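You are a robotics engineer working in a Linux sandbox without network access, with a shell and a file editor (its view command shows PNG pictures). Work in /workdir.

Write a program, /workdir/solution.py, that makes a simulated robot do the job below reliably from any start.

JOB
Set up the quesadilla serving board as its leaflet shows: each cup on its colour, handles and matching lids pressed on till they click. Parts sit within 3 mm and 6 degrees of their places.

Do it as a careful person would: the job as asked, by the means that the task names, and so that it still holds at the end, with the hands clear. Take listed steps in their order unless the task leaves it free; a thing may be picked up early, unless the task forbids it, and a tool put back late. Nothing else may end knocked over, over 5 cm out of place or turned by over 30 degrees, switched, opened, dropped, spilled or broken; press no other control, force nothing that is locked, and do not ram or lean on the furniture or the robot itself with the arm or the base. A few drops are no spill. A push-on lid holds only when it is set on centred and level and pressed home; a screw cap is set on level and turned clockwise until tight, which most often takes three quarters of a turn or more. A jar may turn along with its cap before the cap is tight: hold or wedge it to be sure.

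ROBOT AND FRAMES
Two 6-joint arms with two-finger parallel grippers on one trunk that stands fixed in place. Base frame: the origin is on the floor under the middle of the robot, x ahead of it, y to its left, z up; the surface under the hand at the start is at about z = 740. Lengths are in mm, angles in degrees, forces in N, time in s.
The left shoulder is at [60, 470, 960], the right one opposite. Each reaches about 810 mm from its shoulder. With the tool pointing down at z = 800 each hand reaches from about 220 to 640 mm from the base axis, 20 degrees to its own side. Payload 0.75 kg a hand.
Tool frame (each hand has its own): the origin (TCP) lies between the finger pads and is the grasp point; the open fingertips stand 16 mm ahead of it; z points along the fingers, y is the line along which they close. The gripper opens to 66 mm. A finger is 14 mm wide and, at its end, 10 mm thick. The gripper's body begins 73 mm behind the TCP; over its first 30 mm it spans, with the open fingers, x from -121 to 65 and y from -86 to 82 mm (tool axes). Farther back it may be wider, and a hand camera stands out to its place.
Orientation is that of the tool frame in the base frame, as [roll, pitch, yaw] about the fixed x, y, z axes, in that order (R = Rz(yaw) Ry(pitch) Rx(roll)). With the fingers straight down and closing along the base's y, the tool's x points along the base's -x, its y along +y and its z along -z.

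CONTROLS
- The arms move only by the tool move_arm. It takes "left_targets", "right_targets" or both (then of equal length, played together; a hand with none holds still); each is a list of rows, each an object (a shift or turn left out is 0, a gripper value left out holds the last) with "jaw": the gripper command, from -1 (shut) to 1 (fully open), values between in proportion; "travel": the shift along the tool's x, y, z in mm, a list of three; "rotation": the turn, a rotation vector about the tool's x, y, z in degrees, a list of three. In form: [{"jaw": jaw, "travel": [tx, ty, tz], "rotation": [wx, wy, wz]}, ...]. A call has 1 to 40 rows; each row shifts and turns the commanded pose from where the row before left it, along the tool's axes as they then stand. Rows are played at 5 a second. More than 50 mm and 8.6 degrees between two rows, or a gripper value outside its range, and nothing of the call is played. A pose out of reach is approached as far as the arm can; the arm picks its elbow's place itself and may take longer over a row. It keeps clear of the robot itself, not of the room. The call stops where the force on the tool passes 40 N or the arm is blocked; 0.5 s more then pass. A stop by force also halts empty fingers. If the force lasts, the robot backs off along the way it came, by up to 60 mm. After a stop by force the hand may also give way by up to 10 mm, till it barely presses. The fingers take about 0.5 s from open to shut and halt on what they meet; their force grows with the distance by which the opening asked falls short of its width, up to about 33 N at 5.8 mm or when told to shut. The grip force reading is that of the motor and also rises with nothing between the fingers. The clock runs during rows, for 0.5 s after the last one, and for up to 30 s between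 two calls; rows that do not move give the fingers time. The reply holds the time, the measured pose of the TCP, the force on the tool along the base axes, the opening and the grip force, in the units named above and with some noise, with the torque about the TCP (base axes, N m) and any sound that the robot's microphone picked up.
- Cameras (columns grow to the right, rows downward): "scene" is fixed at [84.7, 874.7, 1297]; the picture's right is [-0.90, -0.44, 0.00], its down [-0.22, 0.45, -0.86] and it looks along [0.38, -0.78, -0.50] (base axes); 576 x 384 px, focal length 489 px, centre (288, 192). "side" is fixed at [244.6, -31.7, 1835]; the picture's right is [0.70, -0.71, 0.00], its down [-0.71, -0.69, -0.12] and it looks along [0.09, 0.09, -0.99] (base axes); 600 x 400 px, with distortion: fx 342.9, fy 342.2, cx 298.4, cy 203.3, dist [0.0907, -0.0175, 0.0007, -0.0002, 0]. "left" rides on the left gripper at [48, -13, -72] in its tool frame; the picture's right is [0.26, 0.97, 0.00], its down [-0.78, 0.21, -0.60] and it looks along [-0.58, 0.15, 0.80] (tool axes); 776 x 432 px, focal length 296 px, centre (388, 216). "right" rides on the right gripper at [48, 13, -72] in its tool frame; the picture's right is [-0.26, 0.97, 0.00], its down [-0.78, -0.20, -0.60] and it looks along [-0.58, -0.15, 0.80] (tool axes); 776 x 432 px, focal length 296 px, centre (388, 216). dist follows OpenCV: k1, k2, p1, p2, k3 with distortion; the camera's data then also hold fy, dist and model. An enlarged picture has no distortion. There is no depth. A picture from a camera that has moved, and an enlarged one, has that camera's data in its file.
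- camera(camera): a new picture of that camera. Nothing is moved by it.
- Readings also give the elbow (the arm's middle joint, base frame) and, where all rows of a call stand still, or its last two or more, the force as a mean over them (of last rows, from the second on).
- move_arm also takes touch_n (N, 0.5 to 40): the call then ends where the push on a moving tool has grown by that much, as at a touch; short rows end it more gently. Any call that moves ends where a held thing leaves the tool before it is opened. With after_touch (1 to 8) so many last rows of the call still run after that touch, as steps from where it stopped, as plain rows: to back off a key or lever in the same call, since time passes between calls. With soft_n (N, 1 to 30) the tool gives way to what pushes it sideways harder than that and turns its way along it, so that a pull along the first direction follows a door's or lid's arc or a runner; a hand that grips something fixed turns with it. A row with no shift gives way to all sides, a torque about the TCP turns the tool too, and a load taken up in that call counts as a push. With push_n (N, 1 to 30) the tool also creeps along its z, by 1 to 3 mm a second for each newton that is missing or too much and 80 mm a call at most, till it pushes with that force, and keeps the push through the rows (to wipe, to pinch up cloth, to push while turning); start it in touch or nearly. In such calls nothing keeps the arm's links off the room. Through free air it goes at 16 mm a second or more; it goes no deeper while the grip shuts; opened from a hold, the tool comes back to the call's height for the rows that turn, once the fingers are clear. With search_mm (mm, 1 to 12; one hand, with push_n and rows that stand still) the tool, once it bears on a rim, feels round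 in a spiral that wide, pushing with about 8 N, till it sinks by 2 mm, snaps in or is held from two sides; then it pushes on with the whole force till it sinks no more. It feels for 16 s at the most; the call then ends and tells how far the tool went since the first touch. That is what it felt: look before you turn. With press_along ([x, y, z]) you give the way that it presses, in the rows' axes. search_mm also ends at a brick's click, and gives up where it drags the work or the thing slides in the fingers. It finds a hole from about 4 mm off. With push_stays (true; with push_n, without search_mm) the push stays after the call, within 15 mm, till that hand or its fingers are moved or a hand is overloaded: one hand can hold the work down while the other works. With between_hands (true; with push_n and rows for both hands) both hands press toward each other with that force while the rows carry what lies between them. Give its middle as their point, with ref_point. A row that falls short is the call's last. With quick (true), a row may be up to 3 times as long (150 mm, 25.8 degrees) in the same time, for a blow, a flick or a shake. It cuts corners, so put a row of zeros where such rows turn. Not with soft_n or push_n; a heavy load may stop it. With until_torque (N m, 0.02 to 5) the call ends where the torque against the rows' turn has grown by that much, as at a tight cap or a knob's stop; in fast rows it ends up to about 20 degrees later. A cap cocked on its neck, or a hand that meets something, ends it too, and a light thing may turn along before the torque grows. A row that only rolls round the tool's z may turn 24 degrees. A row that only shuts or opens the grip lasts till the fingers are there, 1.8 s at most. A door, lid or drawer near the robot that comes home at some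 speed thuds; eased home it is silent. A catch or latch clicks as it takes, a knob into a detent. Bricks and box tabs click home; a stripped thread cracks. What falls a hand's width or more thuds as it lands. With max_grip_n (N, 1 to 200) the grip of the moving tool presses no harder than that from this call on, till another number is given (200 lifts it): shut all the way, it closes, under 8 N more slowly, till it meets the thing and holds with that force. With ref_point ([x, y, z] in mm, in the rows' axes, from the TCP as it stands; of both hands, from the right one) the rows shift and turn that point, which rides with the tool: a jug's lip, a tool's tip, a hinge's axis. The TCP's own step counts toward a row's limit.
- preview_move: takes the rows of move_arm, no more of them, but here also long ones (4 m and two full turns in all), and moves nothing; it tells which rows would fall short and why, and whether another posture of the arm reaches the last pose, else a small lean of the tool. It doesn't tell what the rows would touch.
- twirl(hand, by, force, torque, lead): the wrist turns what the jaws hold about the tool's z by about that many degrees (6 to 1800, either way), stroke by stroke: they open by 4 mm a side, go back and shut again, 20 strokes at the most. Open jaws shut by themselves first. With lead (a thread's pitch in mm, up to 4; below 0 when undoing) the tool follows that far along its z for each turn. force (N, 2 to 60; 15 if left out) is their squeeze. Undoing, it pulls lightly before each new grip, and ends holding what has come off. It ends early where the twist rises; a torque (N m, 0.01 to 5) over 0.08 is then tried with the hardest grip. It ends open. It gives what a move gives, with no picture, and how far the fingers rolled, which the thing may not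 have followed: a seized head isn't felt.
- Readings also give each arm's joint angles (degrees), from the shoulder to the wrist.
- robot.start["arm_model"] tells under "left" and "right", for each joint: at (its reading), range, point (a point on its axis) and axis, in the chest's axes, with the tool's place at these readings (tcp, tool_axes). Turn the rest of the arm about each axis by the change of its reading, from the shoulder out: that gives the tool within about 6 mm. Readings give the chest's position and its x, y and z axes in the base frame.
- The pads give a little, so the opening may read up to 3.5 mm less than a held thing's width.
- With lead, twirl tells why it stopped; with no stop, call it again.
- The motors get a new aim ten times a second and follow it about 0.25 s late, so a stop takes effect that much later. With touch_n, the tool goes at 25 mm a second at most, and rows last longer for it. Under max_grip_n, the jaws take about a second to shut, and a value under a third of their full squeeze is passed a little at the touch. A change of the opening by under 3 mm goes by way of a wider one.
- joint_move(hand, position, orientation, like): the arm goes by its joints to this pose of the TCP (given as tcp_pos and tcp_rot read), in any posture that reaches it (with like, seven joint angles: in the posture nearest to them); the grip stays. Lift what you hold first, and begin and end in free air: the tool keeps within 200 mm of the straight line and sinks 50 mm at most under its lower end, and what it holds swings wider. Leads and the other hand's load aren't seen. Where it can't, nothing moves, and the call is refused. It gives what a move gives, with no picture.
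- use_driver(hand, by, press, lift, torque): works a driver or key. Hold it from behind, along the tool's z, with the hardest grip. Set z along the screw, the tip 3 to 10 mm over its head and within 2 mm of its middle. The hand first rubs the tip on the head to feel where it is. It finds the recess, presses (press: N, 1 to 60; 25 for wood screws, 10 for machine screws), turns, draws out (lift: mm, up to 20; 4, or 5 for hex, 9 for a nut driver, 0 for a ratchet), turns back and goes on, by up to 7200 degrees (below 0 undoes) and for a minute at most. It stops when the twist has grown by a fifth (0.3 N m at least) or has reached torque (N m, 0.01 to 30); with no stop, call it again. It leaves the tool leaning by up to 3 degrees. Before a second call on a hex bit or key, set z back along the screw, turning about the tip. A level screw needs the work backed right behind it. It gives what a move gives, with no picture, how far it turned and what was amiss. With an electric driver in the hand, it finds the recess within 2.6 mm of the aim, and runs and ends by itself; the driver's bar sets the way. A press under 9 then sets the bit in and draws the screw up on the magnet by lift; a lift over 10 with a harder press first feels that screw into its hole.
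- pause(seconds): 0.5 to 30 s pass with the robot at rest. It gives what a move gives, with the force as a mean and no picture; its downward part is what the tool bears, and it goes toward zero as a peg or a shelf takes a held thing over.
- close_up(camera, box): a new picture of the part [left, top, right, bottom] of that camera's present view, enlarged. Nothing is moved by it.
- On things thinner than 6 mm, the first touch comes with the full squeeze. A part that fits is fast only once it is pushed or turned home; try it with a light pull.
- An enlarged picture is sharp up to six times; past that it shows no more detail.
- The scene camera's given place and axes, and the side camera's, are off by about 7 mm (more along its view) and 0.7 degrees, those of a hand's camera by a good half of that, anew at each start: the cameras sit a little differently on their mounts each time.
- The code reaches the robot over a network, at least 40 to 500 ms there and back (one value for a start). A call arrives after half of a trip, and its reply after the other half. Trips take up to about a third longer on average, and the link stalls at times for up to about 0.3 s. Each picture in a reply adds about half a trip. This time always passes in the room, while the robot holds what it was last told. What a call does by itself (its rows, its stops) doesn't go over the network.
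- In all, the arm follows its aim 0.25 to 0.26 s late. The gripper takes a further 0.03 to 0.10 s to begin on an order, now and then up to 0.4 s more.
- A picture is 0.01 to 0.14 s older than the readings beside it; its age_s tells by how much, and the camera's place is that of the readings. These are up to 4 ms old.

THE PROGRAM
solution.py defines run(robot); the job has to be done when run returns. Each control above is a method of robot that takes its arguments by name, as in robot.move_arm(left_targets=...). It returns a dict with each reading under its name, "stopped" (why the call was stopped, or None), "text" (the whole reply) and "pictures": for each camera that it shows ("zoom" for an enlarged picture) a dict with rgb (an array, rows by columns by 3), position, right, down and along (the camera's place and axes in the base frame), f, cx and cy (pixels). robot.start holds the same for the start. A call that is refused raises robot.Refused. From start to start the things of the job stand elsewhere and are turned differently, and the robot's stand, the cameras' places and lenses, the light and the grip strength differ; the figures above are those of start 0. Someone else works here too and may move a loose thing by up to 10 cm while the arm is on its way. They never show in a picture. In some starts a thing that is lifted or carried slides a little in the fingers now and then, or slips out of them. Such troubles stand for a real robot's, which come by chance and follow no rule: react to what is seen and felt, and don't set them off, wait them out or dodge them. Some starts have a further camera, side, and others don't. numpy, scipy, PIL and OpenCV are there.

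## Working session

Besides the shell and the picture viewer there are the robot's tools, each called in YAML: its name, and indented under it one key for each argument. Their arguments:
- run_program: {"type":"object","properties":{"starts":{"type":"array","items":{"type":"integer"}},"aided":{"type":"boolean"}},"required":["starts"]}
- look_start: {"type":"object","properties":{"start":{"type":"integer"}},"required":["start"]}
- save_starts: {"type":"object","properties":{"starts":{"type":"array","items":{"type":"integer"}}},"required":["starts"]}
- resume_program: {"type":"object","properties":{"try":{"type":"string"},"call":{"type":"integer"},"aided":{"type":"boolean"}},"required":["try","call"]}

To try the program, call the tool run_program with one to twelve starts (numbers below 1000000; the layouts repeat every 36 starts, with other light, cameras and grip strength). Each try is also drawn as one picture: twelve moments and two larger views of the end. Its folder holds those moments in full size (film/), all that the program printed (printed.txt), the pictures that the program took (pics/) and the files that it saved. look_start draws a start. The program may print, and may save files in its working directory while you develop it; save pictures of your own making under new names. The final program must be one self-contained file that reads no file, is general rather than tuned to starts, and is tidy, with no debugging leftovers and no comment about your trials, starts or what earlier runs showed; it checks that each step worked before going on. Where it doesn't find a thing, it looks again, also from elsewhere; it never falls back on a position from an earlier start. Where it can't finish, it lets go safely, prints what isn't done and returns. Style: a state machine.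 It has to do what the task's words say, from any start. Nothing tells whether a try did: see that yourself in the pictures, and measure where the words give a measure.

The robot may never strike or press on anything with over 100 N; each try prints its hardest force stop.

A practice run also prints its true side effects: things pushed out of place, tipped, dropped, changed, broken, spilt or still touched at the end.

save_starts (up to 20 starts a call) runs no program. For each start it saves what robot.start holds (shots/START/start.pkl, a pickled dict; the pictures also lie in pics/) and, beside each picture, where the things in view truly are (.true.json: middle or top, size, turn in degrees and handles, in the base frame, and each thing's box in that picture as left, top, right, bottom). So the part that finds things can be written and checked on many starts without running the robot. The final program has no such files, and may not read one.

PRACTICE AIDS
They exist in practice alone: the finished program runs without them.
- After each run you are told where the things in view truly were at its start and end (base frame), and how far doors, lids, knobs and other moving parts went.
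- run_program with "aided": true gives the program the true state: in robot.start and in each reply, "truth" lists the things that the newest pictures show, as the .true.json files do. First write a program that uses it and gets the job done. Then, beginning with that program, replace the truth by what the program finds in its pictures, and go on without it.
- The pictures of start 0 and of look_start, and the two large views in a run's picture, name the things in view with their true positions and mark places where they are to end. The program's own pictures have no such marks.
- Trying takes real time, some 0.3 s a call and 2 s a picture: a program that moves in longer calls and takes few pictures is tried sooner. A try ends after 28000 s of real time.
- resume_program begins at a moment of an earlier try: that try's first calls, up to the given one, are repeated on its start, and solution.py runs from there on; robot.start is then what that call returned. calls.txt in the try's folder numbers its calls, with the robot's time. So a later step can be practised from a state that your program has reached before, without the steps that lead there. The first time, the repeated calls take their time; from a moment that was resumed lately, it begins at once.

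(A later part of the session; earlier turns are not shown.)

```bash
cd /workdir/dev; cat p3_seeing.py p6_world.py
```

```text
# ---------------------------------------------------------------- finding things

class Plan:
    """A level grid over a part of the table, onto which views are laid."""

    def __init__(self, x0, x1, y0, y1, cell):
        self.cell, self.corner = cell, np.array([x0, y0], float)
        self.y, self.x = np.mgrid[y0:y1:cell, x0:x1:cell]

    def lay(self, view, image, z):
        """The image as it lies on the plane at height z, and where that plane is in sight."""
        points = np.stack([self.x, self.y, z + 0 * self.x], -1)
        pixels = view.project(points).astype(np.float32)
        ahead = (points - view.eye) @ view.frame[:3, 2] > 30
        free = cv2.remap(view.free, pixels, None, cv2.INTER_NEAREST, borderValue=0) * ahead
        return cv2.remap(image, pixels, None, cv2.INTER_LINEAR, borderMode=cv2.BORDER_REPLICATE), free.astype(np.float32)

    def correlate(self, maps, points, weights, yaw):
        """For each place of a turned pattern of points: the sum of the maps under them, with their weights."""
        cells = np.rint(apply(turn(2, yaw), points)[:, :2] / self.cell).astype(int)
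        half = np.abs(cells).max()
        total = 0
        for image, weight in zip(maps, weights):
            kernel = np.zeros((2 * half + 1, 2 * half + 1), np.float32)
            np.add.at(kernel, (cells[:, 1] + half, cells[:, 0] + half), weight)
            total = total + cv2.filter2D(image, -1, kernel, borderType=cv2.BORDER_CONSTANT)
        return total

    def peaks(self, scores, yaws, z, count, apart):
        """The best poses in a stack of score maps, one for each yaw."""
        scores = np.array(scores)
        best, found = scores.max(0), []
        for _ in range(count):
            row, column = np.unravel_index(best.argmax(), best.shape)
            x, y = self.x[row, column], self.y[row, column]
            found.append((float(best[row, column]), flat(x, y, z, yaws[scores[:, row, column].argmax()])))
            best[np.hypot(self.x - x, self.y - y) < apart] = -np.inf
        return found


def sweep_board(view, plan, yaws, marks):
    """Poses at which the board's marks match the slopes of brightness and redness in a view."""
    image, free = plan.lay(view, view.smooth(1.0), BOARD_Z - 2)
    image, free = cv2.GaussianBlur(image, (0, 0), 1.0), cv2.erode(free, np.ones((3, 3)))
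    maps = []
    for channel in (0, 1):
        slope = [cv2.Sobel(image[..., channel], -1, *order) / 8 for order in ((1, 0), (0, 1))]
        maps += [s / (np.hypot(*slope) + 0.05) * free for s in slope]
    scores = []
    for yaw in yaws:
        inward = apply(turn(2, yaw), marks[:, 6:9])
        weights = [inward[:, axis] * marks[:, 9 + channel] * marks[:, 12] for channel in (0, 1) for axis in (0, 1)]
        scores.append(plan.correlate(maps, marks[:, :3], weights, yaw) / marks[:, 12].sum())
    return plan.peaks(scores, yaws, BOARD_Z, 4, 20)


def about(frame, T, sigma):
    """Nudges of T that amount to nudges of another frame with the given standard deviations."""
    D = inv(frame) @ T
    R, p = D[:3, :3].T, D[:3, 3]
    swing = np.cross(np.eye(3), p).T * RAD
    return np.block([[R, R @ swing], [np.zeros((3, 3)), R]]) * np.asarray(sigma, float)


class Calibration:
    """What turns one arm's readings into true poses: joint offsets, a last small nudge, the camera's mount."""

    SPREAD = np.array([1.5, 1.5, 1.5, 2.5, 2.5, 2.5, 1.0, 1.0, 1.0, 0.3, 0.3, 0.3])

    def __init__(self, hand):
        self.hand, self.values, self.mount = hand, np.zeros(12), nominal_mount(hand)

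    def true(self, reading, values=None):
        values = self.values if values is None else values
        return nudge(forward(self.hand, inverse(self.hand, reading) + values[:6]), values[6:])

    def reading(self, true):
        return forward(self.hand, inverse(self.hand, true @ inv(nudge(np.eye(4), self.values[6:]))) - self.values[:6])

    def view(self, picture, hand_shape):
        reading = camera_frame(picture) @ inv(nominal_mount(self.hand))
        tool = self.true(reading)
        view = View(picture, tool @ self.mount, [(hand_shape, tool)])
        view.reading, view.tool = reading, tool
        return view

    def fit_mount(self, picture, opening):
        """Finds the camera's place on the hand from the fingers' outline."""
        nominal = nominal_mount(self.hand)
        fit = track([View(picture, nominal)], fingers(opening, True), np.eye(4), [4, 3, 4, 0.35, 0.35, 0.35])
        if fit.support > 0.65:
            self.mount = inv(fit.T) @ nominal
        return fit.support > 0.65


class Sighting:
    """The board's pose in a hand's tool frame, at a reading of that arm."""

    def __init__(self, calibration, view, fit):
        self.calibration, self.reading, self.board = calibration, view.reading, inv(view.tool) @ fit.T
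        noise = about(view.tool, fit.T, [0.4, 0.4, 0.4, 0.12, 0.12, 0.12])
        covariance = np.linalg.inv(fit.information + 1e-4 * np.eye(6)) + noise @ noise.T
        self.whiten = np.linalg.cholesky(np.linalg.inv(covariance)).T


def calibrate(calibrations, sightings, board):
    """Adjusts both arms and the board's place to all sightings; returns the board and each sighting's misfit."""
    def misfits(x):
        placed = flat(x[0], x[1], BOARD_Z, x[2])
        values = {c: x[3 + 12 * i:15 + 12 * i] for i, c in enumerate(calibrations)}
        return np.array([s.whiten @ offset(s.calibration.true(s.reading, values[s.calibration]) @ s.board, placed)
                         for s in sightings])

    spread = np.tile(Calibration.SPREAD, len(calibrations))
    start = np.concatenate([[board[0, 3], board[1, 3], yaw_of(board)]] + [c.values for c in calibrations])
    x = least_squares(lambda x: np.r_[misfits(x).ravel(), x[3:] / spread], start, xtol=1e-5, ftol=1e-5).x
    for i, calibration in enumerate(calibrations):
        calibration.values = x[3 + 12 * i:15 + 12 * i]
    return flat(x[0], x[1], BOARD_Z, x[2]), np.sqrt((misfits(x) ** 2).mean(1))


def ramp(value, zero, one):
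    return np.clip((value - zero) / (one - zero), 0, 1)


def colours(view):
    """How well each pixel fits each of the things' colours, judged against the table's colour in that view."""
    if not view.classes:
        features = view.smooth(0.8)
        laid, free = Plan(280, 720, -520, 480, 6.0).lay(view, features, TABLE_Z)
        sample = laid[free > 0]
        if len(sample) > 100:
            sample = sample[(sample[:, 2] > 0.09) & (np.abs(sample[:, 1] - 0.13) < 0.14)
                            & (sample[:, 0] > 0.8 * np.percentile(sample[:, 0], 85))]
        table = np.median(sample, 0) if len(sample) > 60 else np.array([1.9, 0.14, 0.2])
        light, red, yellow = (features[..., 0] / table[0]) ** 2, features[..., 1] - table[1], features[..., 2] - table[2]
        pale = ramp(yellow / table[2], -0.25, -0.55) * ramp(red, 0.08, 0.02) * ramp(red, -0.32, -0.24)
        classes = {
            "red": ramp(red, 0.3, 0.45) * ramp(yellow, 0.25, 0.1),
            "green": ramp(red, -0.14, -0.26) * ramp(yellow, -0.1, 0.02),
            "white": pale * ramp(light, 0.5, 0.75) * ramp(yellow, -0.42, -0.32),
            "grey": pale * ramp(light, 1.15, 0.95) * ramp(light, 0.2, 0.3) * ramp(red, -0.03, -0.09),
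            "black": ramp(light, 0.45, 0.3) * ramp(np.abs(red + 0.08), 0.2, 0.12) * ramp(yellow, 0.02, -0.06),
            "orange": ramp(yellow / table[2], 0.6, 1.5) * ramp(red, -0.12, -0.04) * ramp(light, 0.25, 0.45),
        }
        view.classes = {name: fits.astype(np.float16) for name, fits in classes.items()}
    return view.classes


def patch(x0, x1, y0, y1, step=4.0):
    return np.array([(x, y, 0) for x in np.arange(x0, x1 + 0.1, step) for y in np.arange(y0, y1 + 0.1, step)])


def bar(x0, x1, y):
    """Points along both sides of a part, from x0 to x1 on either end."""
    return np.array([(x * sx, y * sy, 0) for x in np.arange(x0, x1 + 0.1, 3) for sx in (1, -1) for sy in (1, -1)])


DISC = np.vstack([ring(6, 6), ring(13, 12), ring(20, 18)])
# For each sort of thing: the yaws to try, and level layers (height, points with its colour, points without).
PATTERNS = {
    "cup": ((0,), [(28, DISC, ring(35, 30))]),
    "lid": ((0,), [(9, DISC, ring(33, 30))]),
    "handle": (range(0, 180, 8), [(35, bar(0, 45, 2), np.vstack([bar(0, 45, 17), bar(60, 66, 2)]))]),
    "quesadilla": (range(0, 180, 8), [(50, bar(0, 20, 1.5), bar(0, 20, 13)), (40, bar(28, 38, 1.5), bar(28, 38, 13)),
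                                      (24, bar(44, 50, 1.5), bar(60, 66, 1.5))]),
    "rack": (range(0, 360, 6), [(18, np.vstack([patch(-66, 66, -92, -48), bar(66, 69, 0), bar(66, 69, 20)]),
                                 np.vstack([patch(-70, 70, -108, -104), patch(80, 84, -95, 45), patch(-84, -80, -95, 45),
                                            patch(-70, 70, 56, 60)]))]),
}


def mosaic(views, plan, colour, z):
    """How well the colour fits each cell of a level plane, by the views that see it best."""
    total, weight = 0, 1e-3
    for view in views:
        image, free = plan.lay(view, colours(view)[colour].astype(np.float32), z)
        height = view.eye[2] - z
        distance = np.sqrt((plan.x - view.eye[0]) ** 2 + (plan.y - view.eye[1]) ** 2 + height ** 2)
        quality = free * (height / distance) ** 4 * (300 / distance) ** 2
        total, weight = total + image * quality, weight + quality
    return (total / weight).astype(np.float32)


def sweep_colour(views, plan, kind, count, floor=TABLE_Z):
    """The poses at which a thing's colour pattern fits best, with their scores."""
    yaws, layers = PATTERNS[kind.name]
    scores = 0
    for z, inside, outside in layers:
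        image = mosaic(views, plan, kind.colour, floor + z)
        weights = np.r_[np.full(len(inside), 1 / len(inside)), np.full(len(outside), -1 / len(outside))] / len(layers)
        scores = scores + np.array([plan.correlate([image], np.vstack([inside, outside]), [weights], yaw) for yaw in yaws])
    return plan.peaks(scores, yaws, floor, count, 20)


ARCH = np.insert(ring(1, 80)[2:39, :2], 1, 0, axis=1)


def filling(view, T, facing):
    """The points along the filling of a quesadilla at T that face the camera by more than a given cosine."""
    points = apply(T, ARCH * (51.6, 0, 50.3))
    return points[(unit(view.eye - points) * (ARCH @ T[:3, :3].T)).sum(1) > facing]


def stripe(views, T, blockers):
    """For each seen point along the filling of a quesadilla at T: how clearly it is yellower than the tortillas."""
    found = []
    for view in views:
        points = filling(view, T, 0.25)
        seen = points[view.sees(points, blockers)]
        if len(seen):
            yellow = view.sample(view.project(seen + np.multiply.outer([-6.8, -2, 0, 2, 6.8], T[:3, 1])[:, None]))[..., 2]
            found += list(ramp(yellow[1:4].max(0) - yellow[[0, 4]].max(0), 0.03, 0.12))
    return found


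def likeness(a, b, T):
    """How alike two views from a hand show the specks in the filling of a quesadilla, held at T in the first."""
    mask = cv2.polylines(np.zeros_like(a.free), [a.project(filling(a, T, 0.45)).astype(np.int32)], False, 1, 15)
    mask *= cv2.erode(a.free, np.ones((21, 21)), borderValue=0)
    A, B = (np.ascontiguousarray(view.smooth(1.0)[..., 0]) for view in (a, b))
    specks = cv2.goodFeaturesToTrack(A, 10, 0.08, 9, mask=mask, blockSize=7)
    if specks is None:
        return 1.0
    return np.median([cv2.matchTemplate(B[y - 9:y + 10, x - 9:x + 10], A[y - 7:y + 8, x - 7:x + 8], cv2.TM_CCOEFF_NORMED).max()
                      for x, y in specks.reshape(-1, 2).astype(int)])


def best_views(views, shape, T, count, blockers=()):
    """The views that show most of a shape, most closely and from above."""
    points = apply(T, shape.corners[::max(1, len(shape.corners) // 24)])

    def worth(view):
        ray = view.eye - points.mean(0)
        return view.sees(points, blockers).mean() ** 3 * (ray[2] / norm(ray)) / max(norm(ray), 150)
    ranked = sorted(((worth(view), i) for i, view in enumerate(views)), reverse=True)[:count]
    return [views[i] for value, i in ranked if value > 0.25 * ranked[0][0] and value > 1e-4]


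# ---------------------------------------------------------------- what is known of the table

FOUND = 0.45
# How far each sort of part may be off after it has been put down: shifts and turns along its own axes.
PLAY = {"handle": (0.8, 0.8, 0.5, 0, 0, 1), "divider": (0.8, 0.8, 1.5, 0, 0, 1.5), "cup": (2.5, 2.5, 3, 7, 7, 0),
        "lid": (1.5, 1.5, 0.5, 0, 0, 0), "spoon": (0.5, 0.5, 0.5, 2, 2, 6), "quesadilla": (3, 3, 0.5, 1, 0, 2.5)}


def upright(T, z):
    return flat(T[0, 3], T[1, 3], z, yaw_of(T))


class World:
    """The board, the rack and the parts, as far as they have been found."""

    def __init__(self):
        self.board, self.rack = Thing(BOARD), Thing(RACK)
        self.parts = [Thing(kind, local, self.rack) for kind, local in RACK_SEATS]
        self.parts += [Thing(kind) for step in LEAFLET_STEPS for kind, _ in step if kind.colour]
        self.board_yaw, self.mistaken = 0.0, []

    def things(self, *left_out):
        return [thing for thing in [self.board, self.rack] + self.parts if thing.located and thing not in left_out]

    def missing(self):
        return [thing for thing in [self.board, self.rack] + self.parts if thing.local is None]

    def riders(self, thing):
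        return [part for part in self.parts if part.carrier is thing]

    def shape(self, thing):
        """A thing's shape, together with all that stands in it."""
        return Group([(thing.kind.shape, np.eye(4))] + [(part.kind.shape, part.local) for part in self.riders(thing)])

    def blockers(self, thing, T):
        return [(other.kind.shape, other.T) for other in self.things(thing, *self.riders(thing)) if apart(other.T, T) < 260]

    def fit(self, views, thing, T, sigma):
        """Fits a thing. A quesadilla's outline hardly shows against the table, so its filling counts as much."""
        blockers = self.blockers(thing, T)
        fit = track(views, self.shape(thing), T, sigma, blockers)
        yellow = stripe(views, fit.T, blockers) if thing.kind is QUESADILLA else []
        if len(yellow) > 5:
            fit.support = (fit.support + np.mean(yellow)) / 2
        return fit

    def fit_standing(self, views, thing, T, shifted, turned):
        """Fits a thing that stands on the table, allowing for what the calibration leaves."""
        vague = thing.kind is QUESADILLA
        T = upright(T, BOARD_Z if thing is self.board else TABLE_Z + 2 * vague)
        own = np.diag([shifted * (1 + 0.8 * vague), shifted, 0.8 * vague, 0, 0, 0 if thing.kind.round else turned])
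        spread = np.hstack([own, about(views[-1].tool, T, [0, 0, 1.0, 0.2, 0.2, 0])])
        return self.fit(views, thing, T, spread[:, spread.any(0)])

    def candidates(self, views, plan, thing):
        if thing is self.board:
            outline = BOARD.shape.marks[BOARD.shape.marks[:, 12] == 0.5]
            yaws = self.board_yaw + np.arange(-45, 46, 3)
            return [(1.0, T) for view in views for _, T in sweep_board(view, plan, yaws, outline)]
        wanted = sum(other.kind is thing.kind for other in self.parts)
        return sweep_colour(views, plan, thing.kind, 4 * wanted + 5) if thing.kind.colour else []

    def spot(self, views, plan, thing):
        """The likeliest poses of a thing in the views, each with its merit, best first."""
        found = []
        for score, T in self.candidates(views, plan, thing):
            near = best_views(views, self.shape(thing), T, 2) if score > 0.15 and self.is_free(thing, T) else []
            fits = [self.fit_standing([view], thing, T, 5, 5) for view in near]
            fits = [fit for fit in fits if fit.seen > 15]
            if fits:
                agreed = len(fits) == 2 and apart(fits[0].T, fits[1].T) < 8
                merit = np.mean([fit.support * min(1.0, 0.4 + fit.share) for fit in fits])
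                merit *= min(1.0, 0.5 + score) * (1.0 if agreed else 0.8)
                doubted = any(kind is thing.kind and apart(place, T) < 25 for kind, place in self.mistaken)
                found.append((merit - 0.15 * doubted, fits[0].T))
        return sorted(found, key=lambda item: -item[0])

    def reseat(self, views, part):
        """Looks for a part in the seats where it was last, or was about to be; tells whether it is in one."""
        for seat in part.haunts:
            if seat.located and self.is_free(part, seat.T, seat.carrier):
                fit = self.fit(views, part, seat.T, 1.5 * np.array(PLAY[part.kind.name]))
                if fit.seen > 20 and fit.support > FOUND + 0.05:
                    part.put(fit.T, seat.carrier)
                    return True
        return False

    def find(self, views, plan, enough):
        """Looks for all missing things in the views. Returns places that are worth a closer look."""
        hints, spotted = [], {}
        for thing in self.missing():
            if self.reseat(views, thing):
                continue
            if thing.kind not in spotted:
                spotted[thing.kind] = self.spot(views, plan, thing)
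            free = [(merit, T) for merit, T in spotted[thing.kind] if self.is_free(thing, T)]
            if free and free[0][0] > enough * (0.7 if thing is self.board else 1):
                thing.put(free[0][1])
            else:
                hints += [T[:3, 3] for merit, T in free[:2] if merit > 0.28]
        return hints

    def is_free(self, thing, T, *left_out):
        """Whether a thing at this pose would keep clear of the known ones."""
        corners = thing.kind.shape.corners
        core = apply(T, np.vstack([scale * corners + (1 - scale) * corners.mean(0) for scale in (0.2, 0.6)]))
        return not any(solid.depth(apply(inv(other.T), core)).min() < 0
                       for other in self.things(thing, *self.riders(thing), *left_out) for solid in other.kind.shape.solids)
```

```bash
cd /workdir/dev; sed -n 1,300p p7_job.py
```

```text
# ---------------------------------------------------------------- the job

State = enum.Enum("State", "CALIBRATE SURVEY CHOOSE SEARCH APPROACH GRASP SHOW ALIGN INSERT RELEASE SQUARE WITHDRAW CHECK "
                           "RECOVER SET_ASIDE INSPECT FINISH DONE")
TRIES, SETBACKS = 8, 60
GIVES = (0.0, 3.0)
CALIBRATION_SIGHTS = ((230, -50, 5), (220, 0, 35), (200, 100, 15), (210, 45, 28), (190, 10, 12))
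SURVEY_SIGHTS = ((620, 70, 0), (640, 270, 0), (480, 290, 0), (330, 270, 0), (430, 250, 90))


class Job:
    """The state machine. Each state is a method that returns the next state."""

    def __init__(self, robot):
        self.robot, self.world = robot, World()
        self.arms = {hand: Arm(robot, hand) for hand in HANDS}
        self.arm = self.arms["right"]
        self.seats = [Seat(kind, local, self.world.board, kind.depth, n)
                      for n, step in enumerate(LEAFLET_STEPS) for kind, local in step]
        self.pictures, self.hints, self.unchecked, self.loosened = [], [], [], set()
        self.goal = self.seat = self.origin = self.part = self.carry = self.aim = self.witness = None
        self.calibrated = self.touched = False
        self.setbacks = self.inspections = self.shows = 0
        self.failed = None

    def run(self):
        state = State.CALIBRATE
        while state is not State.DONE:
            try:
                state = self.step(state)
            except (Trouble, self.robot.Refused) as trouble:
                print(f"{state.name}: {trouble}")
                self.setbacks, self.failed = self.setbacks + 1, state
                state = State.DONE if state is State.FINISH else State.RECOVER if self.setbacks < SETBACKS else State.FINISH

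    def step(self, state):
        return getattr(self, state.name.lower())()

    # ---- looking

    def use(self, hand):
        """Makes room for one arm by parking the other."""
        if self.arm.hand != hand:
            try:
                self.arm.travel(parked(self.arm.hand))
            finally:
                self.switch()
        return self.arm

    def switch(self):
        """Goes on with the other arm, and leaves this one where it is."""
        other = self.arms[OTHER[self.arm.hand]]
        other.take({**self.arm.reply, "text": ""})
        other.lose_command()
        self.arm = other

    def peer(self, point, distance, yaw=0.0, lean=0.0):
        """A view of a point from the hand in use, if it can reach a place for that."""
        arm = self.arm
        T = peering(arm.hand, point, distance, yaw, lean)
        if T is None:
            return None
        arm.travel(T, None if arm.load else WIDE_OPEN)
        view = arm.look()
        view.blockers += [(arm.load.kind.shape, arm.load.T)] if arm.load else []
        return view

    def lose(self, thing):
        """Gives up what is known of a thing's place, and looks there first."""
        self.hints.insert(0, thing.T[:3, 3])
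        if thing is self.world.board:
            self.world.board_yaw = yaw_of(thing.T)
        seats = (self.origin, self.seat) if thing is self.arm.load else (Seat(thing.kind, thing.local, thing.carrier),)
        thing.haunts = [seat for seat in seats if seat.carrier]
        thing.carrier = thing.local = None

    def refit(self, thing, views, shifted, turned):
        """Corrects the pose of a thing on the table by some views, or finds that it has gone."""
        fit = self.world.fit_standing(views, thing, thing.T, shifted, turned)
        if fit.support < FOUND + 0.1:
            wide = self.world.fit_standing(views, thing, thing.T, shifted + 5, turned + 3)
            fit = wide if wide.support > max(fit.support + 0.12, FOUND + 0.05) else fit
        if fit.support > FOUND - 0.06 * (thing is self.world.board):
            thing.put(fit.T)
        elif fit.seen > 30 or shifted > 2 and not self.arm.load:
            self.world.mistaken.append((thing.kind, thing.T))
            self.lose(thing)
            raise Trouble(f"the {thing.kind.title} is not where it was")

    def fit_load(self, views, slide, pivot=0.0):
        """How the held part sits between the fingers, if it may have slid by about so much and pivoted.
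        A spoon may also have spun on its stem, which doesn't matter till it stands."""
        part, pads = self.arm.load, views[0].tool @ PADS
        T = pads @ turn(1, pivot) @ inv(PADS) @ clamped(self.carry.held, inv(part.local))
        rock = 0.8 if part.kind.round else 0.5
        spread = about(pads, T, [slide, 0.4, slide, rock, 1.4 * slide, rock])
        spread[5] *= not part.kind.round
        if part.kind is not SPOON:
            return self.world.fit(views, part, T, spread)
        fit = self.world.fit(views, part, T, np.c_[spread, (0, 0, 0, 0, 0, 6)])
        fit.T = fit.T @ turn(2, -offset(T, fit.T)[5])
        return fit

    def refit_load(self, view):
        """Corrects the held part's pose. Only of a handle or a divider can one view tell how it has slid."""
        part = self.arm.load
        if part.kind is QUESADILLA:
            if likeness(self.witness, view, self.witness.tool @ part.local) < 0.95 - 0.12 * self.shows:
                raise Trouble("the quesadilla seems to have moved in the fingers")
            return
        near, far = self.fit_load([view], 1.0), self.fit_load([view], 5.0)
        vague = part.kind not in (HANDLE, DIVIDER)
        fit = far if far.support > max(near.support + 0.1 + 0.15 * vague * self.shows, 0.5) else near
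        if vague and moved(part.kind.shape, near.T, fit.T) > 2 or fit.support < 0.4 - 0.15 * self.shows:
            raise Trouble(f"the {part.kind.title} seems to have moved in the fingers")
        if fit.support > 0.35:
            part.put(fit.T, self.arm)

    # ---- finding the things

    def calibrate(self):
        """Finds the board and, by views of it from many sides, where each hand truly is."""
        self.pictures, sightings, board = [], [], None
        for hand in HANDS:
            arm, side = self.use(hand), SIDE[hand]
            first = (400, (40, 160, -80)[self.setbacks % 3], BOARD_Z) if board is None else board[:3, 3]
            for yaw in (45, -20, 90):
                if self.peer(first, 320, yaw * side, 14) and arm.calibration.fit_mount(arm.picture, round(arm.opening)):
                    break
            view = arm.calibration.view(arm.picture, fingers(round(arm.opening)))
            if board is None:
                board = sweep_board(view, Plan(200, 640, -340, 340, 3.0), np.arange(0, 360, 4), BOARD.shape.marks)[0][1]
            board = self.sight_board(view, board, sightings)
            for x, y, yaw in SURVEY_SIGHTS:
                point = (x, board[1, 3] + y * side - 40 * (side < 0), TABLE_Z)
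                if self.peer(point, 300, yaw * side - heading(hand, point), 8 * (x > 600)):
                    self.pictures.append((arm, arm.picture))
        self.world.board.put(board)
        self.calibrated = True
        return State.SURVEY

    def sight_board(self, view, board, sightings):
        """Adds the sightings of the arm in use, beginning with the given view; returns the board's pose."""
        arm, count, misses = self.arm, 0, 0
        for sight in (None,) + CALIBRATION_SIGHTS:
            view = self.peer(board[:3, 3], sight[0], sight[1] * SIDE[arm.hand], sight[2]) if sight else view
            if view:
                self.pictures.append((arm, arm.picture))
                spread = np.array([8, 8, 8, 2.5, 2.5, 2.5]) * (0.4 if count else 1)
                fit = track([view], BOARD.shape, board, about(view.tool, board, spread))
                if fit.support < 0.6:
                    misses += 1
                else:
                    sightings.append(Sighting(arm.calibration, view, fit))
                    board, misfit = calibrate([each.calibration for each in self.arms.values()], sightings, board)
                    count += 1
            if misses > 1 or count and misfit.max() > 3:
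                raise Trouble("the views of the board do not agree")
        if count < 3:
            raise Trouble(f"the {arm.hand} hand sees too little of the board")
        return board

    def survey(self):
        """Finds the parts in the pictures taken so far."""
        views = [arm.calibration.view(picture, fingers(round(WIDE_OPEN))) for arm, picture in self.pictures]
        middle = self.world.board.T[1, 3]
        self.hints = self.world.find(views, Plan(220, 780, middle - 540, middle + 440, 3.0), 0.52)
        return State.CHOOSE

    def search(self):
        """Looks for the missing things at the next likely place."""
        x, y = self.hints.pop(0)[:2]
        if not self.arm.load and y * SIDE[self.arm.hand] < (-110 if x < 520 else -30):
            self.use("left" if y > 0 else "right")
        views = [self.peer((x, y, TABLE_Z), 330, yaw, 10) for yaw in (-50, 50)]
        views = [view for view in views if view]
        if views:
            self.world.find(views, Plan(max(x - 260, 200), min(x + 260, 780), y - 260, y + 260, 3.0), 0.46)
        return State.CHOOSE

    def comb(self):
        """Plans a search of the whole table."""
        places = [np.array([x, y]) for x in (370, 600) for y in range(-540, 541, 180)]
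        self.world.mistaken = []
        self.hints = sorted(places, key=lambda place: (place[1] * SIDE[self.arm.hand] < 0, abs(place[1])))

    # ---- deciding

    def choose(self):
        """Decides which part goes where next, and by which hand."""
        world = self.world
        if not world.missing():
            self.hints = []
        if self.hints:
            return State.SEARCH
        if self.arm.load:
            return self.go_on_with_load()
        self.note_pops()
        if self.unchecked and world.board.located:
            return State.CHECK
        due = [seat for seat in self.seats if not seat.part and seat.tries < TRIES and not self.lacks_cup(seat)]
        if not due:
            return State.INSPECT
        due = [seat for seat in due if seat.step == due[0].step]
        seated = [seat.part for seat in self.seats]
        loose = [part for part in world.things(*seated) if any(part.kind is seat.kind for seat in due)]
        ready = [seat for seat in due if any(part.kind is seat.kind for part in loose)]
        if not ready or not world.board.located:
            for seat in due:
                seat.tries += TRIES // 2
            self.comb()
            return State.CHOOSE
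        gaps = {seat: [apart(seat.T, part.T) for part in loose] for seat in ready}
        self.goal = goal = max(ready, key=lambda seat: (seat.tries > 0 and min(gaps[seat]) < 12, sum(gaps[seat])))
        loose = [part for part in loose if part.kind is goal.kind]
        loose = [part for part in loose if apart(part.T, goal.T) < 12] or loose
        for give in GIVES:
            self.part, self.carry, self.seat = plan_move(world, loose, goal, self.stops(goal), give)
            if self.part:
                return State.APPROACH
        raise Trouble(f"no way found to bring a {goal.kind.title} to its place")

    def note_pops(self):
        """A pop means that a pressed part near the hand may have come loose: it is to be pressed again."""
        for place in [place for sound, place in self.arm.sounds if sound == "pop"]:
            for seat in self.seats:
                if seat.kind.clicks and seat.part and seat.part.located and apart(seat.T, place) < 100:
                    self.loosened.add(seat.part)
                    seat.part, seat.tries = None, seat.tries + 1
        self.arm.sounds = []

    def cup_under(self, seat):
        return next(other for other in self.seats if other.kind is CUPS[seat.kind.colour]).part

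    def lacks_cup(self, seat):
        return seat.kind.name == "lid" and not self.cup_under(seat)

    def stops(self, goal):
        """Free places where a part can be put down on its way to the goal."""
        kind, board, rack = goal.kind, self.world.board, self.world.rack
        stops = [Seat(kind, local, rack, RACK.height - local[2, 3]) for other, local in RACK_SEATS if other is kind]
        if kind in (DIVIDER, SPOON, QUESADILLA):
            stops += [seat for seat in self.seats if seat.kind is kind and seat is not goal]
        if kind.colour:
            stops += [Seat(kind, flat(u, v, 0, yaw), board) for u, v in ((-85, -72), (-85, 72), (-40, -72), (-40, 72))
                      for yaw in ((0,) if kind is not HANDLE else (0, 30, -30))]
        return [stop for stop in stops if stop.located and self.world.is_free(Thing(kind), stop.T, stop.carrier)]

    def delivery(self, seat):
        """The grip with which the held part can be brought to a seat."""
        part = self.arm.load
        grip = letting_go(part.kind, inv(part.local))
        for give in GIVES if seat.located else ():
            best = stance(Room(self.world.things(part), give), self.arm.hand, part.kind, seat.T, [grip], True, 2.5)
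            if best is not NO_GRIP:
                return best
        return NO_GRIP

    def go_on_with_load(self):
        """Goes on with the held part; if its place can't be reached, it is put down at a stop, or put back."""
        goal, found = self.goal, self.world.board.located
        if not found and goal.tries < TRIES:
            goal.tries += TRIES // 2
            self.comb()
            return State.CHOOSE
        for seat in ([self.seat] + self.stops(goal) if found and goal.tries < TRIES else []) + [self.origin]:
            grip = self.delivery(seat)
            if grip is not NO_GRIP and goal.tries < 2 * TRIES:
                goal.tries += seat is not self.seat
                self.seat, self.aim = seat, grip.pose @ self.arm.load.local
                return State.SHOW if seat.kind is QUESADILLA and not self.shows else State.ALIGN
        return State.SET_ASIDE

    # ---- taking a part

    def approach(self):
        """Goes over the part, and makes sure of its pose from far and from near."""
        part, arm, grip = self.part, self.use(self.carry.hand), self.carry.grip.pose
        planned, views = part.T, []
        arm.travel(looking(arm.hand, part.kind, part.T @ grip, False), WIDE_OPEN)
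        for near in (False, True):
            if near:
                arm.move(looking(arm.hand, part.kind, part.T @ grip, True), 14, rest=2)
            views = views * (part.kind is QUESADILLA) + [arm.look()]
            self.refit(part.carrier or part, views, *((1.5, 1.2) if near else (5, 4)))
            if part.carrier is self.world.board:
                fit = self.world.fit(views, part, part.T, [2, 2, 0, 0, 0, 0 if part.kind.round else 2])
                part.put(fit.T, part.carrier)
            if apart(part.T, planned) > 12:
                return State.CHOOSE
        return State.GRASP

    def grasp(self):
        arm, part, grip = self.arm, self.part, self.carry.grip
        kind, T = part.kind, part.T @ grip.pose
        self.seat.attempts.append(self.carry)
        arm.move(shift(z=12) @ T @ shift(z=-8), 4, jaws=grip.opening, rest=2)
        if grip.opening < kind.width + 8:
```

```bash
cd /workdir/dev; sed -n 300,600p p7_job.py
```

```text
        if grip.opening < kind.width + 8:
            arm.settle(shift(z=10) @ T @ shift(z=-7), 0.8)
        arm.move(shift(z=5) @ T, 4)
        if (arm.tool - T)[2, 3] < 9.5:
            arm.settle(T, 1.8)
        if (arm.tool - T)[2, 3] < -3:
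            arm.move(T, 2, learn=False)
        if norm((arm.tool - T)[:3, 3]) > 5:
            raise Trouble(f"the hand does not get to the {kind.title}")
        arm.set_jaws(0, max_grip_n=kind.squeeze)
        slid = offset(grip.pose, inv(part.T) @ arm.tool)
        if not arm.holds(kind):
            arm.play([{}] * 5)
        if not arm.holds(kind):
            self.lose(part)
            raise Trouble(f"the fingers missed the {kind.title}")
        sunk = part.carrier.kind.height - part.local[2, 3] if part.carrier else 0.0
        self.origin, self.shows = Seat(kind, part.local, part.carrier, sunk * (sunk > 3)), 0
        arm.load, part.carrier, part.local = part, arm, clamped(self.carry.held, nudge(self.carry.held, slid))
        if part in self.loosened and apart(part.T, self.goal.T) < 5:
            arm.move(shift(z=5) @ arm.tool, 2.5, learn=False)
            if arm.press(20) or not arm.sounds:
                self.seat, self.aim = self.goal, inv(self.goal.T) @ self.origin.T
                return State.RELEASE
        arm.lift(45)
        if not arm.holds(kind):
            raise Trouble(f"the {kind.title} has left the fingers")
        return State.CHOOSE

    def show(self):
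        """Has the other hand look at the held part from the side and against the wall, to tell how it sits in the fingers."""
        arm, part = self.arm, self.arm.load
        side, hand_shape = SIDE[arm.hand], fingers(round(arm.opening), True)
        place = shift(420, 90 * side, CLEAR_Z + 35)
        poses = [place @ turn(2, yaw) @ inv(part.local) for yaw in range(0, 360, 10)]
        arm.travel(min(poses, key=lambda T: strain(arm.hand, T) - 20 * abs(T[1, 1])))
        own, point = arm.look(), apply(part.T, (0, 0, part.kind.height / 2))
        self.shows, self.witness = self.shows + 1, own
        self.switch()
        try:
            view = self.peer(point, 280, 90 * side - heading(self.arm.hand, point), 90)
            arm.take({**self.arm.reply, "text": ""})
            tool = arm.tool
        finally:
            self.use(arm.hand)
        if view:
            fit = track([view], hand_shape, tool, [2.5, 1, 2.5, 0.3, 0.5, 0.3])
            view.frame = own.tool @ inv(fit.T if fit.support > FOUND else tool) @ view.frame
            view.blockers.append((fingers(round(arm.opening)), own.tool))
            fits = {pivot: self.fit_load([own, view], 4.0, pivot) for pivot in (0, -15, 15, -30, 30)}
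            fit = fits[max(fits, key=lambda pivot: fits[pivot].support - 0.002 * abs(pivot))]
            if fit.support > 0.35:
                part.local = inv(own.tool) @ fit.T
        return State.CHOOSE

    # ---- placing it

    def target(self):
        """The pose that the part is to have."""
        T = self.seat.T @ self.aim
        if self.seat is self.goal and self.seat.kind.name == "lid":
            T[:2, 3] = self.cup_under(self.seat).T[:2, 3]
        return T

    def above(self, height):
        """The tool's pose that holds the part so high over its place."""
        return shift(z=height) @ self.target() @ inv(self.arm.load.local)

    def height(self):
        return self.arm.load.T[2, 3] - self.target()[2, 3]

    def sight(self, shifted, turned):
        """Measures the held part and its place in one picture."""
        arm, world = self.arm, self.world
        if not arm.holds(arm.load.kind):
            raise Trouble(f"the {arm.load.kind.title} has left the fingers")
        view = arm.look()
        self.refit_load(view)
        if self.seat.carrier:
            self.refit(self.seat.carrier, [view], shifted, turned)
        if self.seat is self.goal and self.seat.kind.name == "lid":
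            cup = self.cup_under(self.seat)
            fit = world.fit([view], cup, cup.T, [0.7, 0.7, 0, 0, 0, 0])
            if fit.support > FOUND and fit.seen > 15:
                cup.put(fit.T, world.board)

    def align(self):
        """Carries the part over its place and brings it in line with it."""
        arm, depth = self.arm, self.seat.depth
        top = max(apply(thing.T, thing.kind.shape.corners)[:, 2].max() for thing in self.world.things(arm.load))
        arm.travel(self.above(max(top + 8 - self.target()[2, 3], depth + 26)))
        self.sight(3, 2)
        arm.move(self.above(depth + 11), 8)
        self.sight(1, 0.6)
        if self.height() > depth + 22:
            raise Trouble(f"something holds up the {arm.load.kind.title}")
        arm.move(self.above(depth + 6), 3)
        return State.INSERT

    def insert(self):
        """Lowers the part into its place and, if it is of that sort, presses it home."""
        kind = self.seat.kind
        if self.seat is self.goal and kind.clicks:
            self.press_on()
        elif self.seat.depth and kind is not QUESADILLA:
            self.push_in()
        else:
            self.set_down()
        T = self.arm.load.T
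        if not self.arm.clicked() and not (-9 < self.height() < 4 and apart(T, self.target()) < 6 and lean_of(T) < 9):
            raise Trouble(f"the {kind.title} does not go down into its place")
        return State.RELEASE

    def enter(self):
        """Lowers the part till it is just in its seat, or rests lightly on the rim."""
        self.arm.settle(self.above(self.seat.depth + 3), 1.0)
        if not self.arm.clicked():
            self.arm.move(self.above(self.seat.depth - 3.5), 1.5, learn=False)

    def feel(self, force):
        return self.arm.press(force, search_mm=3 + min(self.goal.tries, 4) / 2)

    def push_in(self):
        self.enter()
        self.arm.press(3)
        if self.height() > 4:
            self.feel(7)
            self.sight(1, 0.6)
        if self.seat.kind is SPOON and self.height() < 4:
            aside = (self.target() - self.arm.load.T) @ (0, 0, SPOON.grip_z, 1)
            self.arm.settle(shift(*aside[:2]) @ self.arm.tool, 1.3)

    def press_on(self):
        arm = self.arm
        self.enter()
        clicked = arm.clicked() or self.feel(14)
        if not clicked and self.height() < 3 and apart(arm.load.T, self.target()) < 3:
            clicked = arm.press(22)
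        if not clicked:
            raise Trouble(f"the {self.seat.kind.title} did not click")

    def set_down(self):
        arm, depth = self.arm, self.seat.depth
        if depth:
            arm.settle(self.above(depth + 3), 1.3)
        arm.move(self.above(4), 3)
        if depth:
            self.sight(0.7, 0.4)
        arm.settle(self.above(1), 0.9)
        if self.height() > 3.5 and apart(arm.load.T, self.target()) < 3:
            arm.press(3)
        if self.height() > 3.5 and apart(arm.load.T, self.target()) < 3:
            self.feel(6)

    def release(self):
        arm, part, seat = self.arm, self.arm.load, self.seat
        if part in self.loosened:
            self.loosened.remove(part)
            arm.sounds = []
        arm.set_jaws(letting_go(part.kind, None).opening)
        part.put(self.target(), seat.carrier)
        self.touched = True
        arm.load, self.unchecked = None, [(part, seat)] if seat.carrier is self.world.board else []
        if seat is self.goal and part.kind.clicks:
            seat.part = part
        return State.SQUARE if part.kind is SPOON and seat is self.goal else State.WITHDRAW

    def square(self):
        """Pinches a standing spoon's dish for a moment, which turns it the right way."""
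        arm, T = self.arm, self.target() @ shift(z=DISH_Z - SPOON.grip_z) @ self.carry.held
        arm.lift(DISH_Z - SPOON.grip_z + 8)
        arm.settle(T, 1.3)
        arm.set_jaws(0, max_grip_n=10)
        arm.set_jaws(letting_go(SPOON, None).opening)
        return State.WITHDRAW

    def withdraw(self):
        arm, T = self.arm, self.arm.tool
        arm.lift(32)
        arm.move(looking(arm.hand, self.seat.kind, T, False), 15, jaws=WIDE_OPEN, rest=2, learn=False)
        return State.CHOOSE

    # ---- checking

    def check(self):
        """Looks whether parts of one sort have stayed where they were put."""
        kind = self.unchecked[0][0].kind
        checked = [(part, seat) for part, seat in self.unchecked if part.kind is kind]
        views = self.views_of([part for part, _ in checked])
        self.unchecked = [pair for pair in self.unchecked if pair not in checked]
        for part, seat in checked:
            seen = self.measure(views, part)
            if kind.clicks and seat.part:
                continue
            if seat.step is not None and (seat is self.goal or seat.part):
                seat.part = part if seen and self.is_in_place(part, seat) else None
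                seat.tries += not seat.part
            if not seen:
                print(f"A {kind.title} has not stayed where it was put.")
                self.lose(part)
        return State.CHOOSE

    def views_of(self, parts):
        """Views of parts on the board, each brought in line with the board."""
        board, kind, views = self.world.board, parts[0].kind, []
        point = np.mean([apply(part.T, (0, 0, kind.height / 2)) for part in parts], 0)
        near = len(parts) == 1 and norm(self.arm.tool[:3, 3] - point) < 140
        if not near and point[1] * SIDE[self.arm.hand] < -120:
            self.use("left" if point[1] > 0 else "right")
        across = (yaw_of(board.T) - heading(self.arm.hand, point) + 90) % 180 - 90
        closely = {SPOON: [None, (170, across)], QUESADILLA: [(170, across), (210, 0)]}.get(kind, [None])
        for sight in closely if near else [(220, across), (270, 0)]:
            view = self.peer(point, *sight) if sight else self.arm.look()
            if view:
                self.refit(board, [view], 2, 1)
                views.append((view, inv(board.T) @ view.frame))
        for view, frame in views:
            view.frame = board.T @ frame
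        return [view for view, _ in views]

    def measure(self, views, part):
        """Corrects the pose of a part on the board; tells whether it is there, as far as the views show."""
        fit, wide = (self.world.fit(views, part, part.T, scale * np.array(PLAY[part.kind.name])) for scale in (1, 3))
        fit = wide if wide.support > fit.support + 0.12 else fit
        if fit.seen < 10:
            return True
        if fit.support > FOUND:
            part.put(fit.T, self.world.board)
        return fit.support > 0.35

    def is_in_place(self, part, seat):
        """Whether a part is within its bounds; one with much play has to be well within them at first."""
        kind = part.kind
        bound = 2.9 if kind is not QUESADILLA or seat.tries > 3 else 2.5 if seat.part else 2.2
        points = [(0, 0, 0), (0, 0, kind.height / 2)]
        away = np.linalg.norm(apply(part.local, points) - apply(seat.local, points), axis=1).max()
        turned = min(norm(offset(seat.local @ turn(2, yaw), part.local)[3:]) for yaw in (0, 180))
        return away < bound + kind.round and (lean_of(part.local) if kind.round else turned) < 2 * bound

    def recover(self):
        """After a setback: gets the hand clear, and notes a part that it has lost."""
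        arm, part = self.arm, self.arm.load
        if self.goal:
            self.goal.tries += 1
        arm.play([{}] * 2)
        if part and part.kind.clicks and arm.clicked():
            return State.RELEASE
        if part and not arm.holds(part.kind):
            self.lose(part)
            arm.load = None
        if not arm.load and arm.opening < WIDE_OPEN - 8:
            arm.set_jaws(arm.opening + 8)
        arm.anchored = False
        if arm.tool[2, 3] < CLEAR_Z + 20:
            arm.lift(40)
        if arm.load and self.failed in (State.ALIGN, State.INSERT):
            return State.SHOW
        return State.CHOOSE if self.calibrated else State.CALIBRATE

    def set_aside(self):
        """Stands the held part on a free spot of the table."""
        arm, part = self.arm, self.arm.load
        room, grip = Room(self.world.things(part), GIVES[-1]), letting_go(part.kind, inv(part.local))
        spots = [flat(x, y, TABLE_Z, yaw) for x in (300, 400, 500) for y in range(-200, 451, 50) for yaw in range(0, 360, 45)]
        poses = [spot @ grip.pose for spot in spots if self.world.is_free(part, spot)]
        arm.travel(shift(z=12) @ min(poses, key=lambda T: strain(arm.hand, T) + room.crowding(T, WIDE_OPEN)))
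        arm.press(3)
        arm.set_jaws(grip.opening)
        self.lose(part)
        arm.load = None
        arm.lift(60)
        return State.CHOOSE

    def inspect(self):
        """Has the parts that stand loosely looked at once more, since placing one may have moved another."""
        self.inspections += 1
        if self.touched and self.inspections < 5:
            self.unchecked = [(seat.part, seat) for seat in self.seats if seat.part and seat.kind in (SPOON, QUESADILLA)]
        self.touched = False
        return State.CHOOSE if self.unchecked and self.world.board.located else State.FINISH

    def finish(self):
        """Puts down what is still held, takes the hands away and tells what isn't done."""
        for seat in self.seats:
            if not seat.part:
                print(f"Not done: a {seat.kind.title} is not in its place.")
        if self.arm.load:
            self.set_aside()
        self.arm.travel(parked(self.arm.hand))
        return State.DONE


def run(robot):
    Job(robot).run()
```

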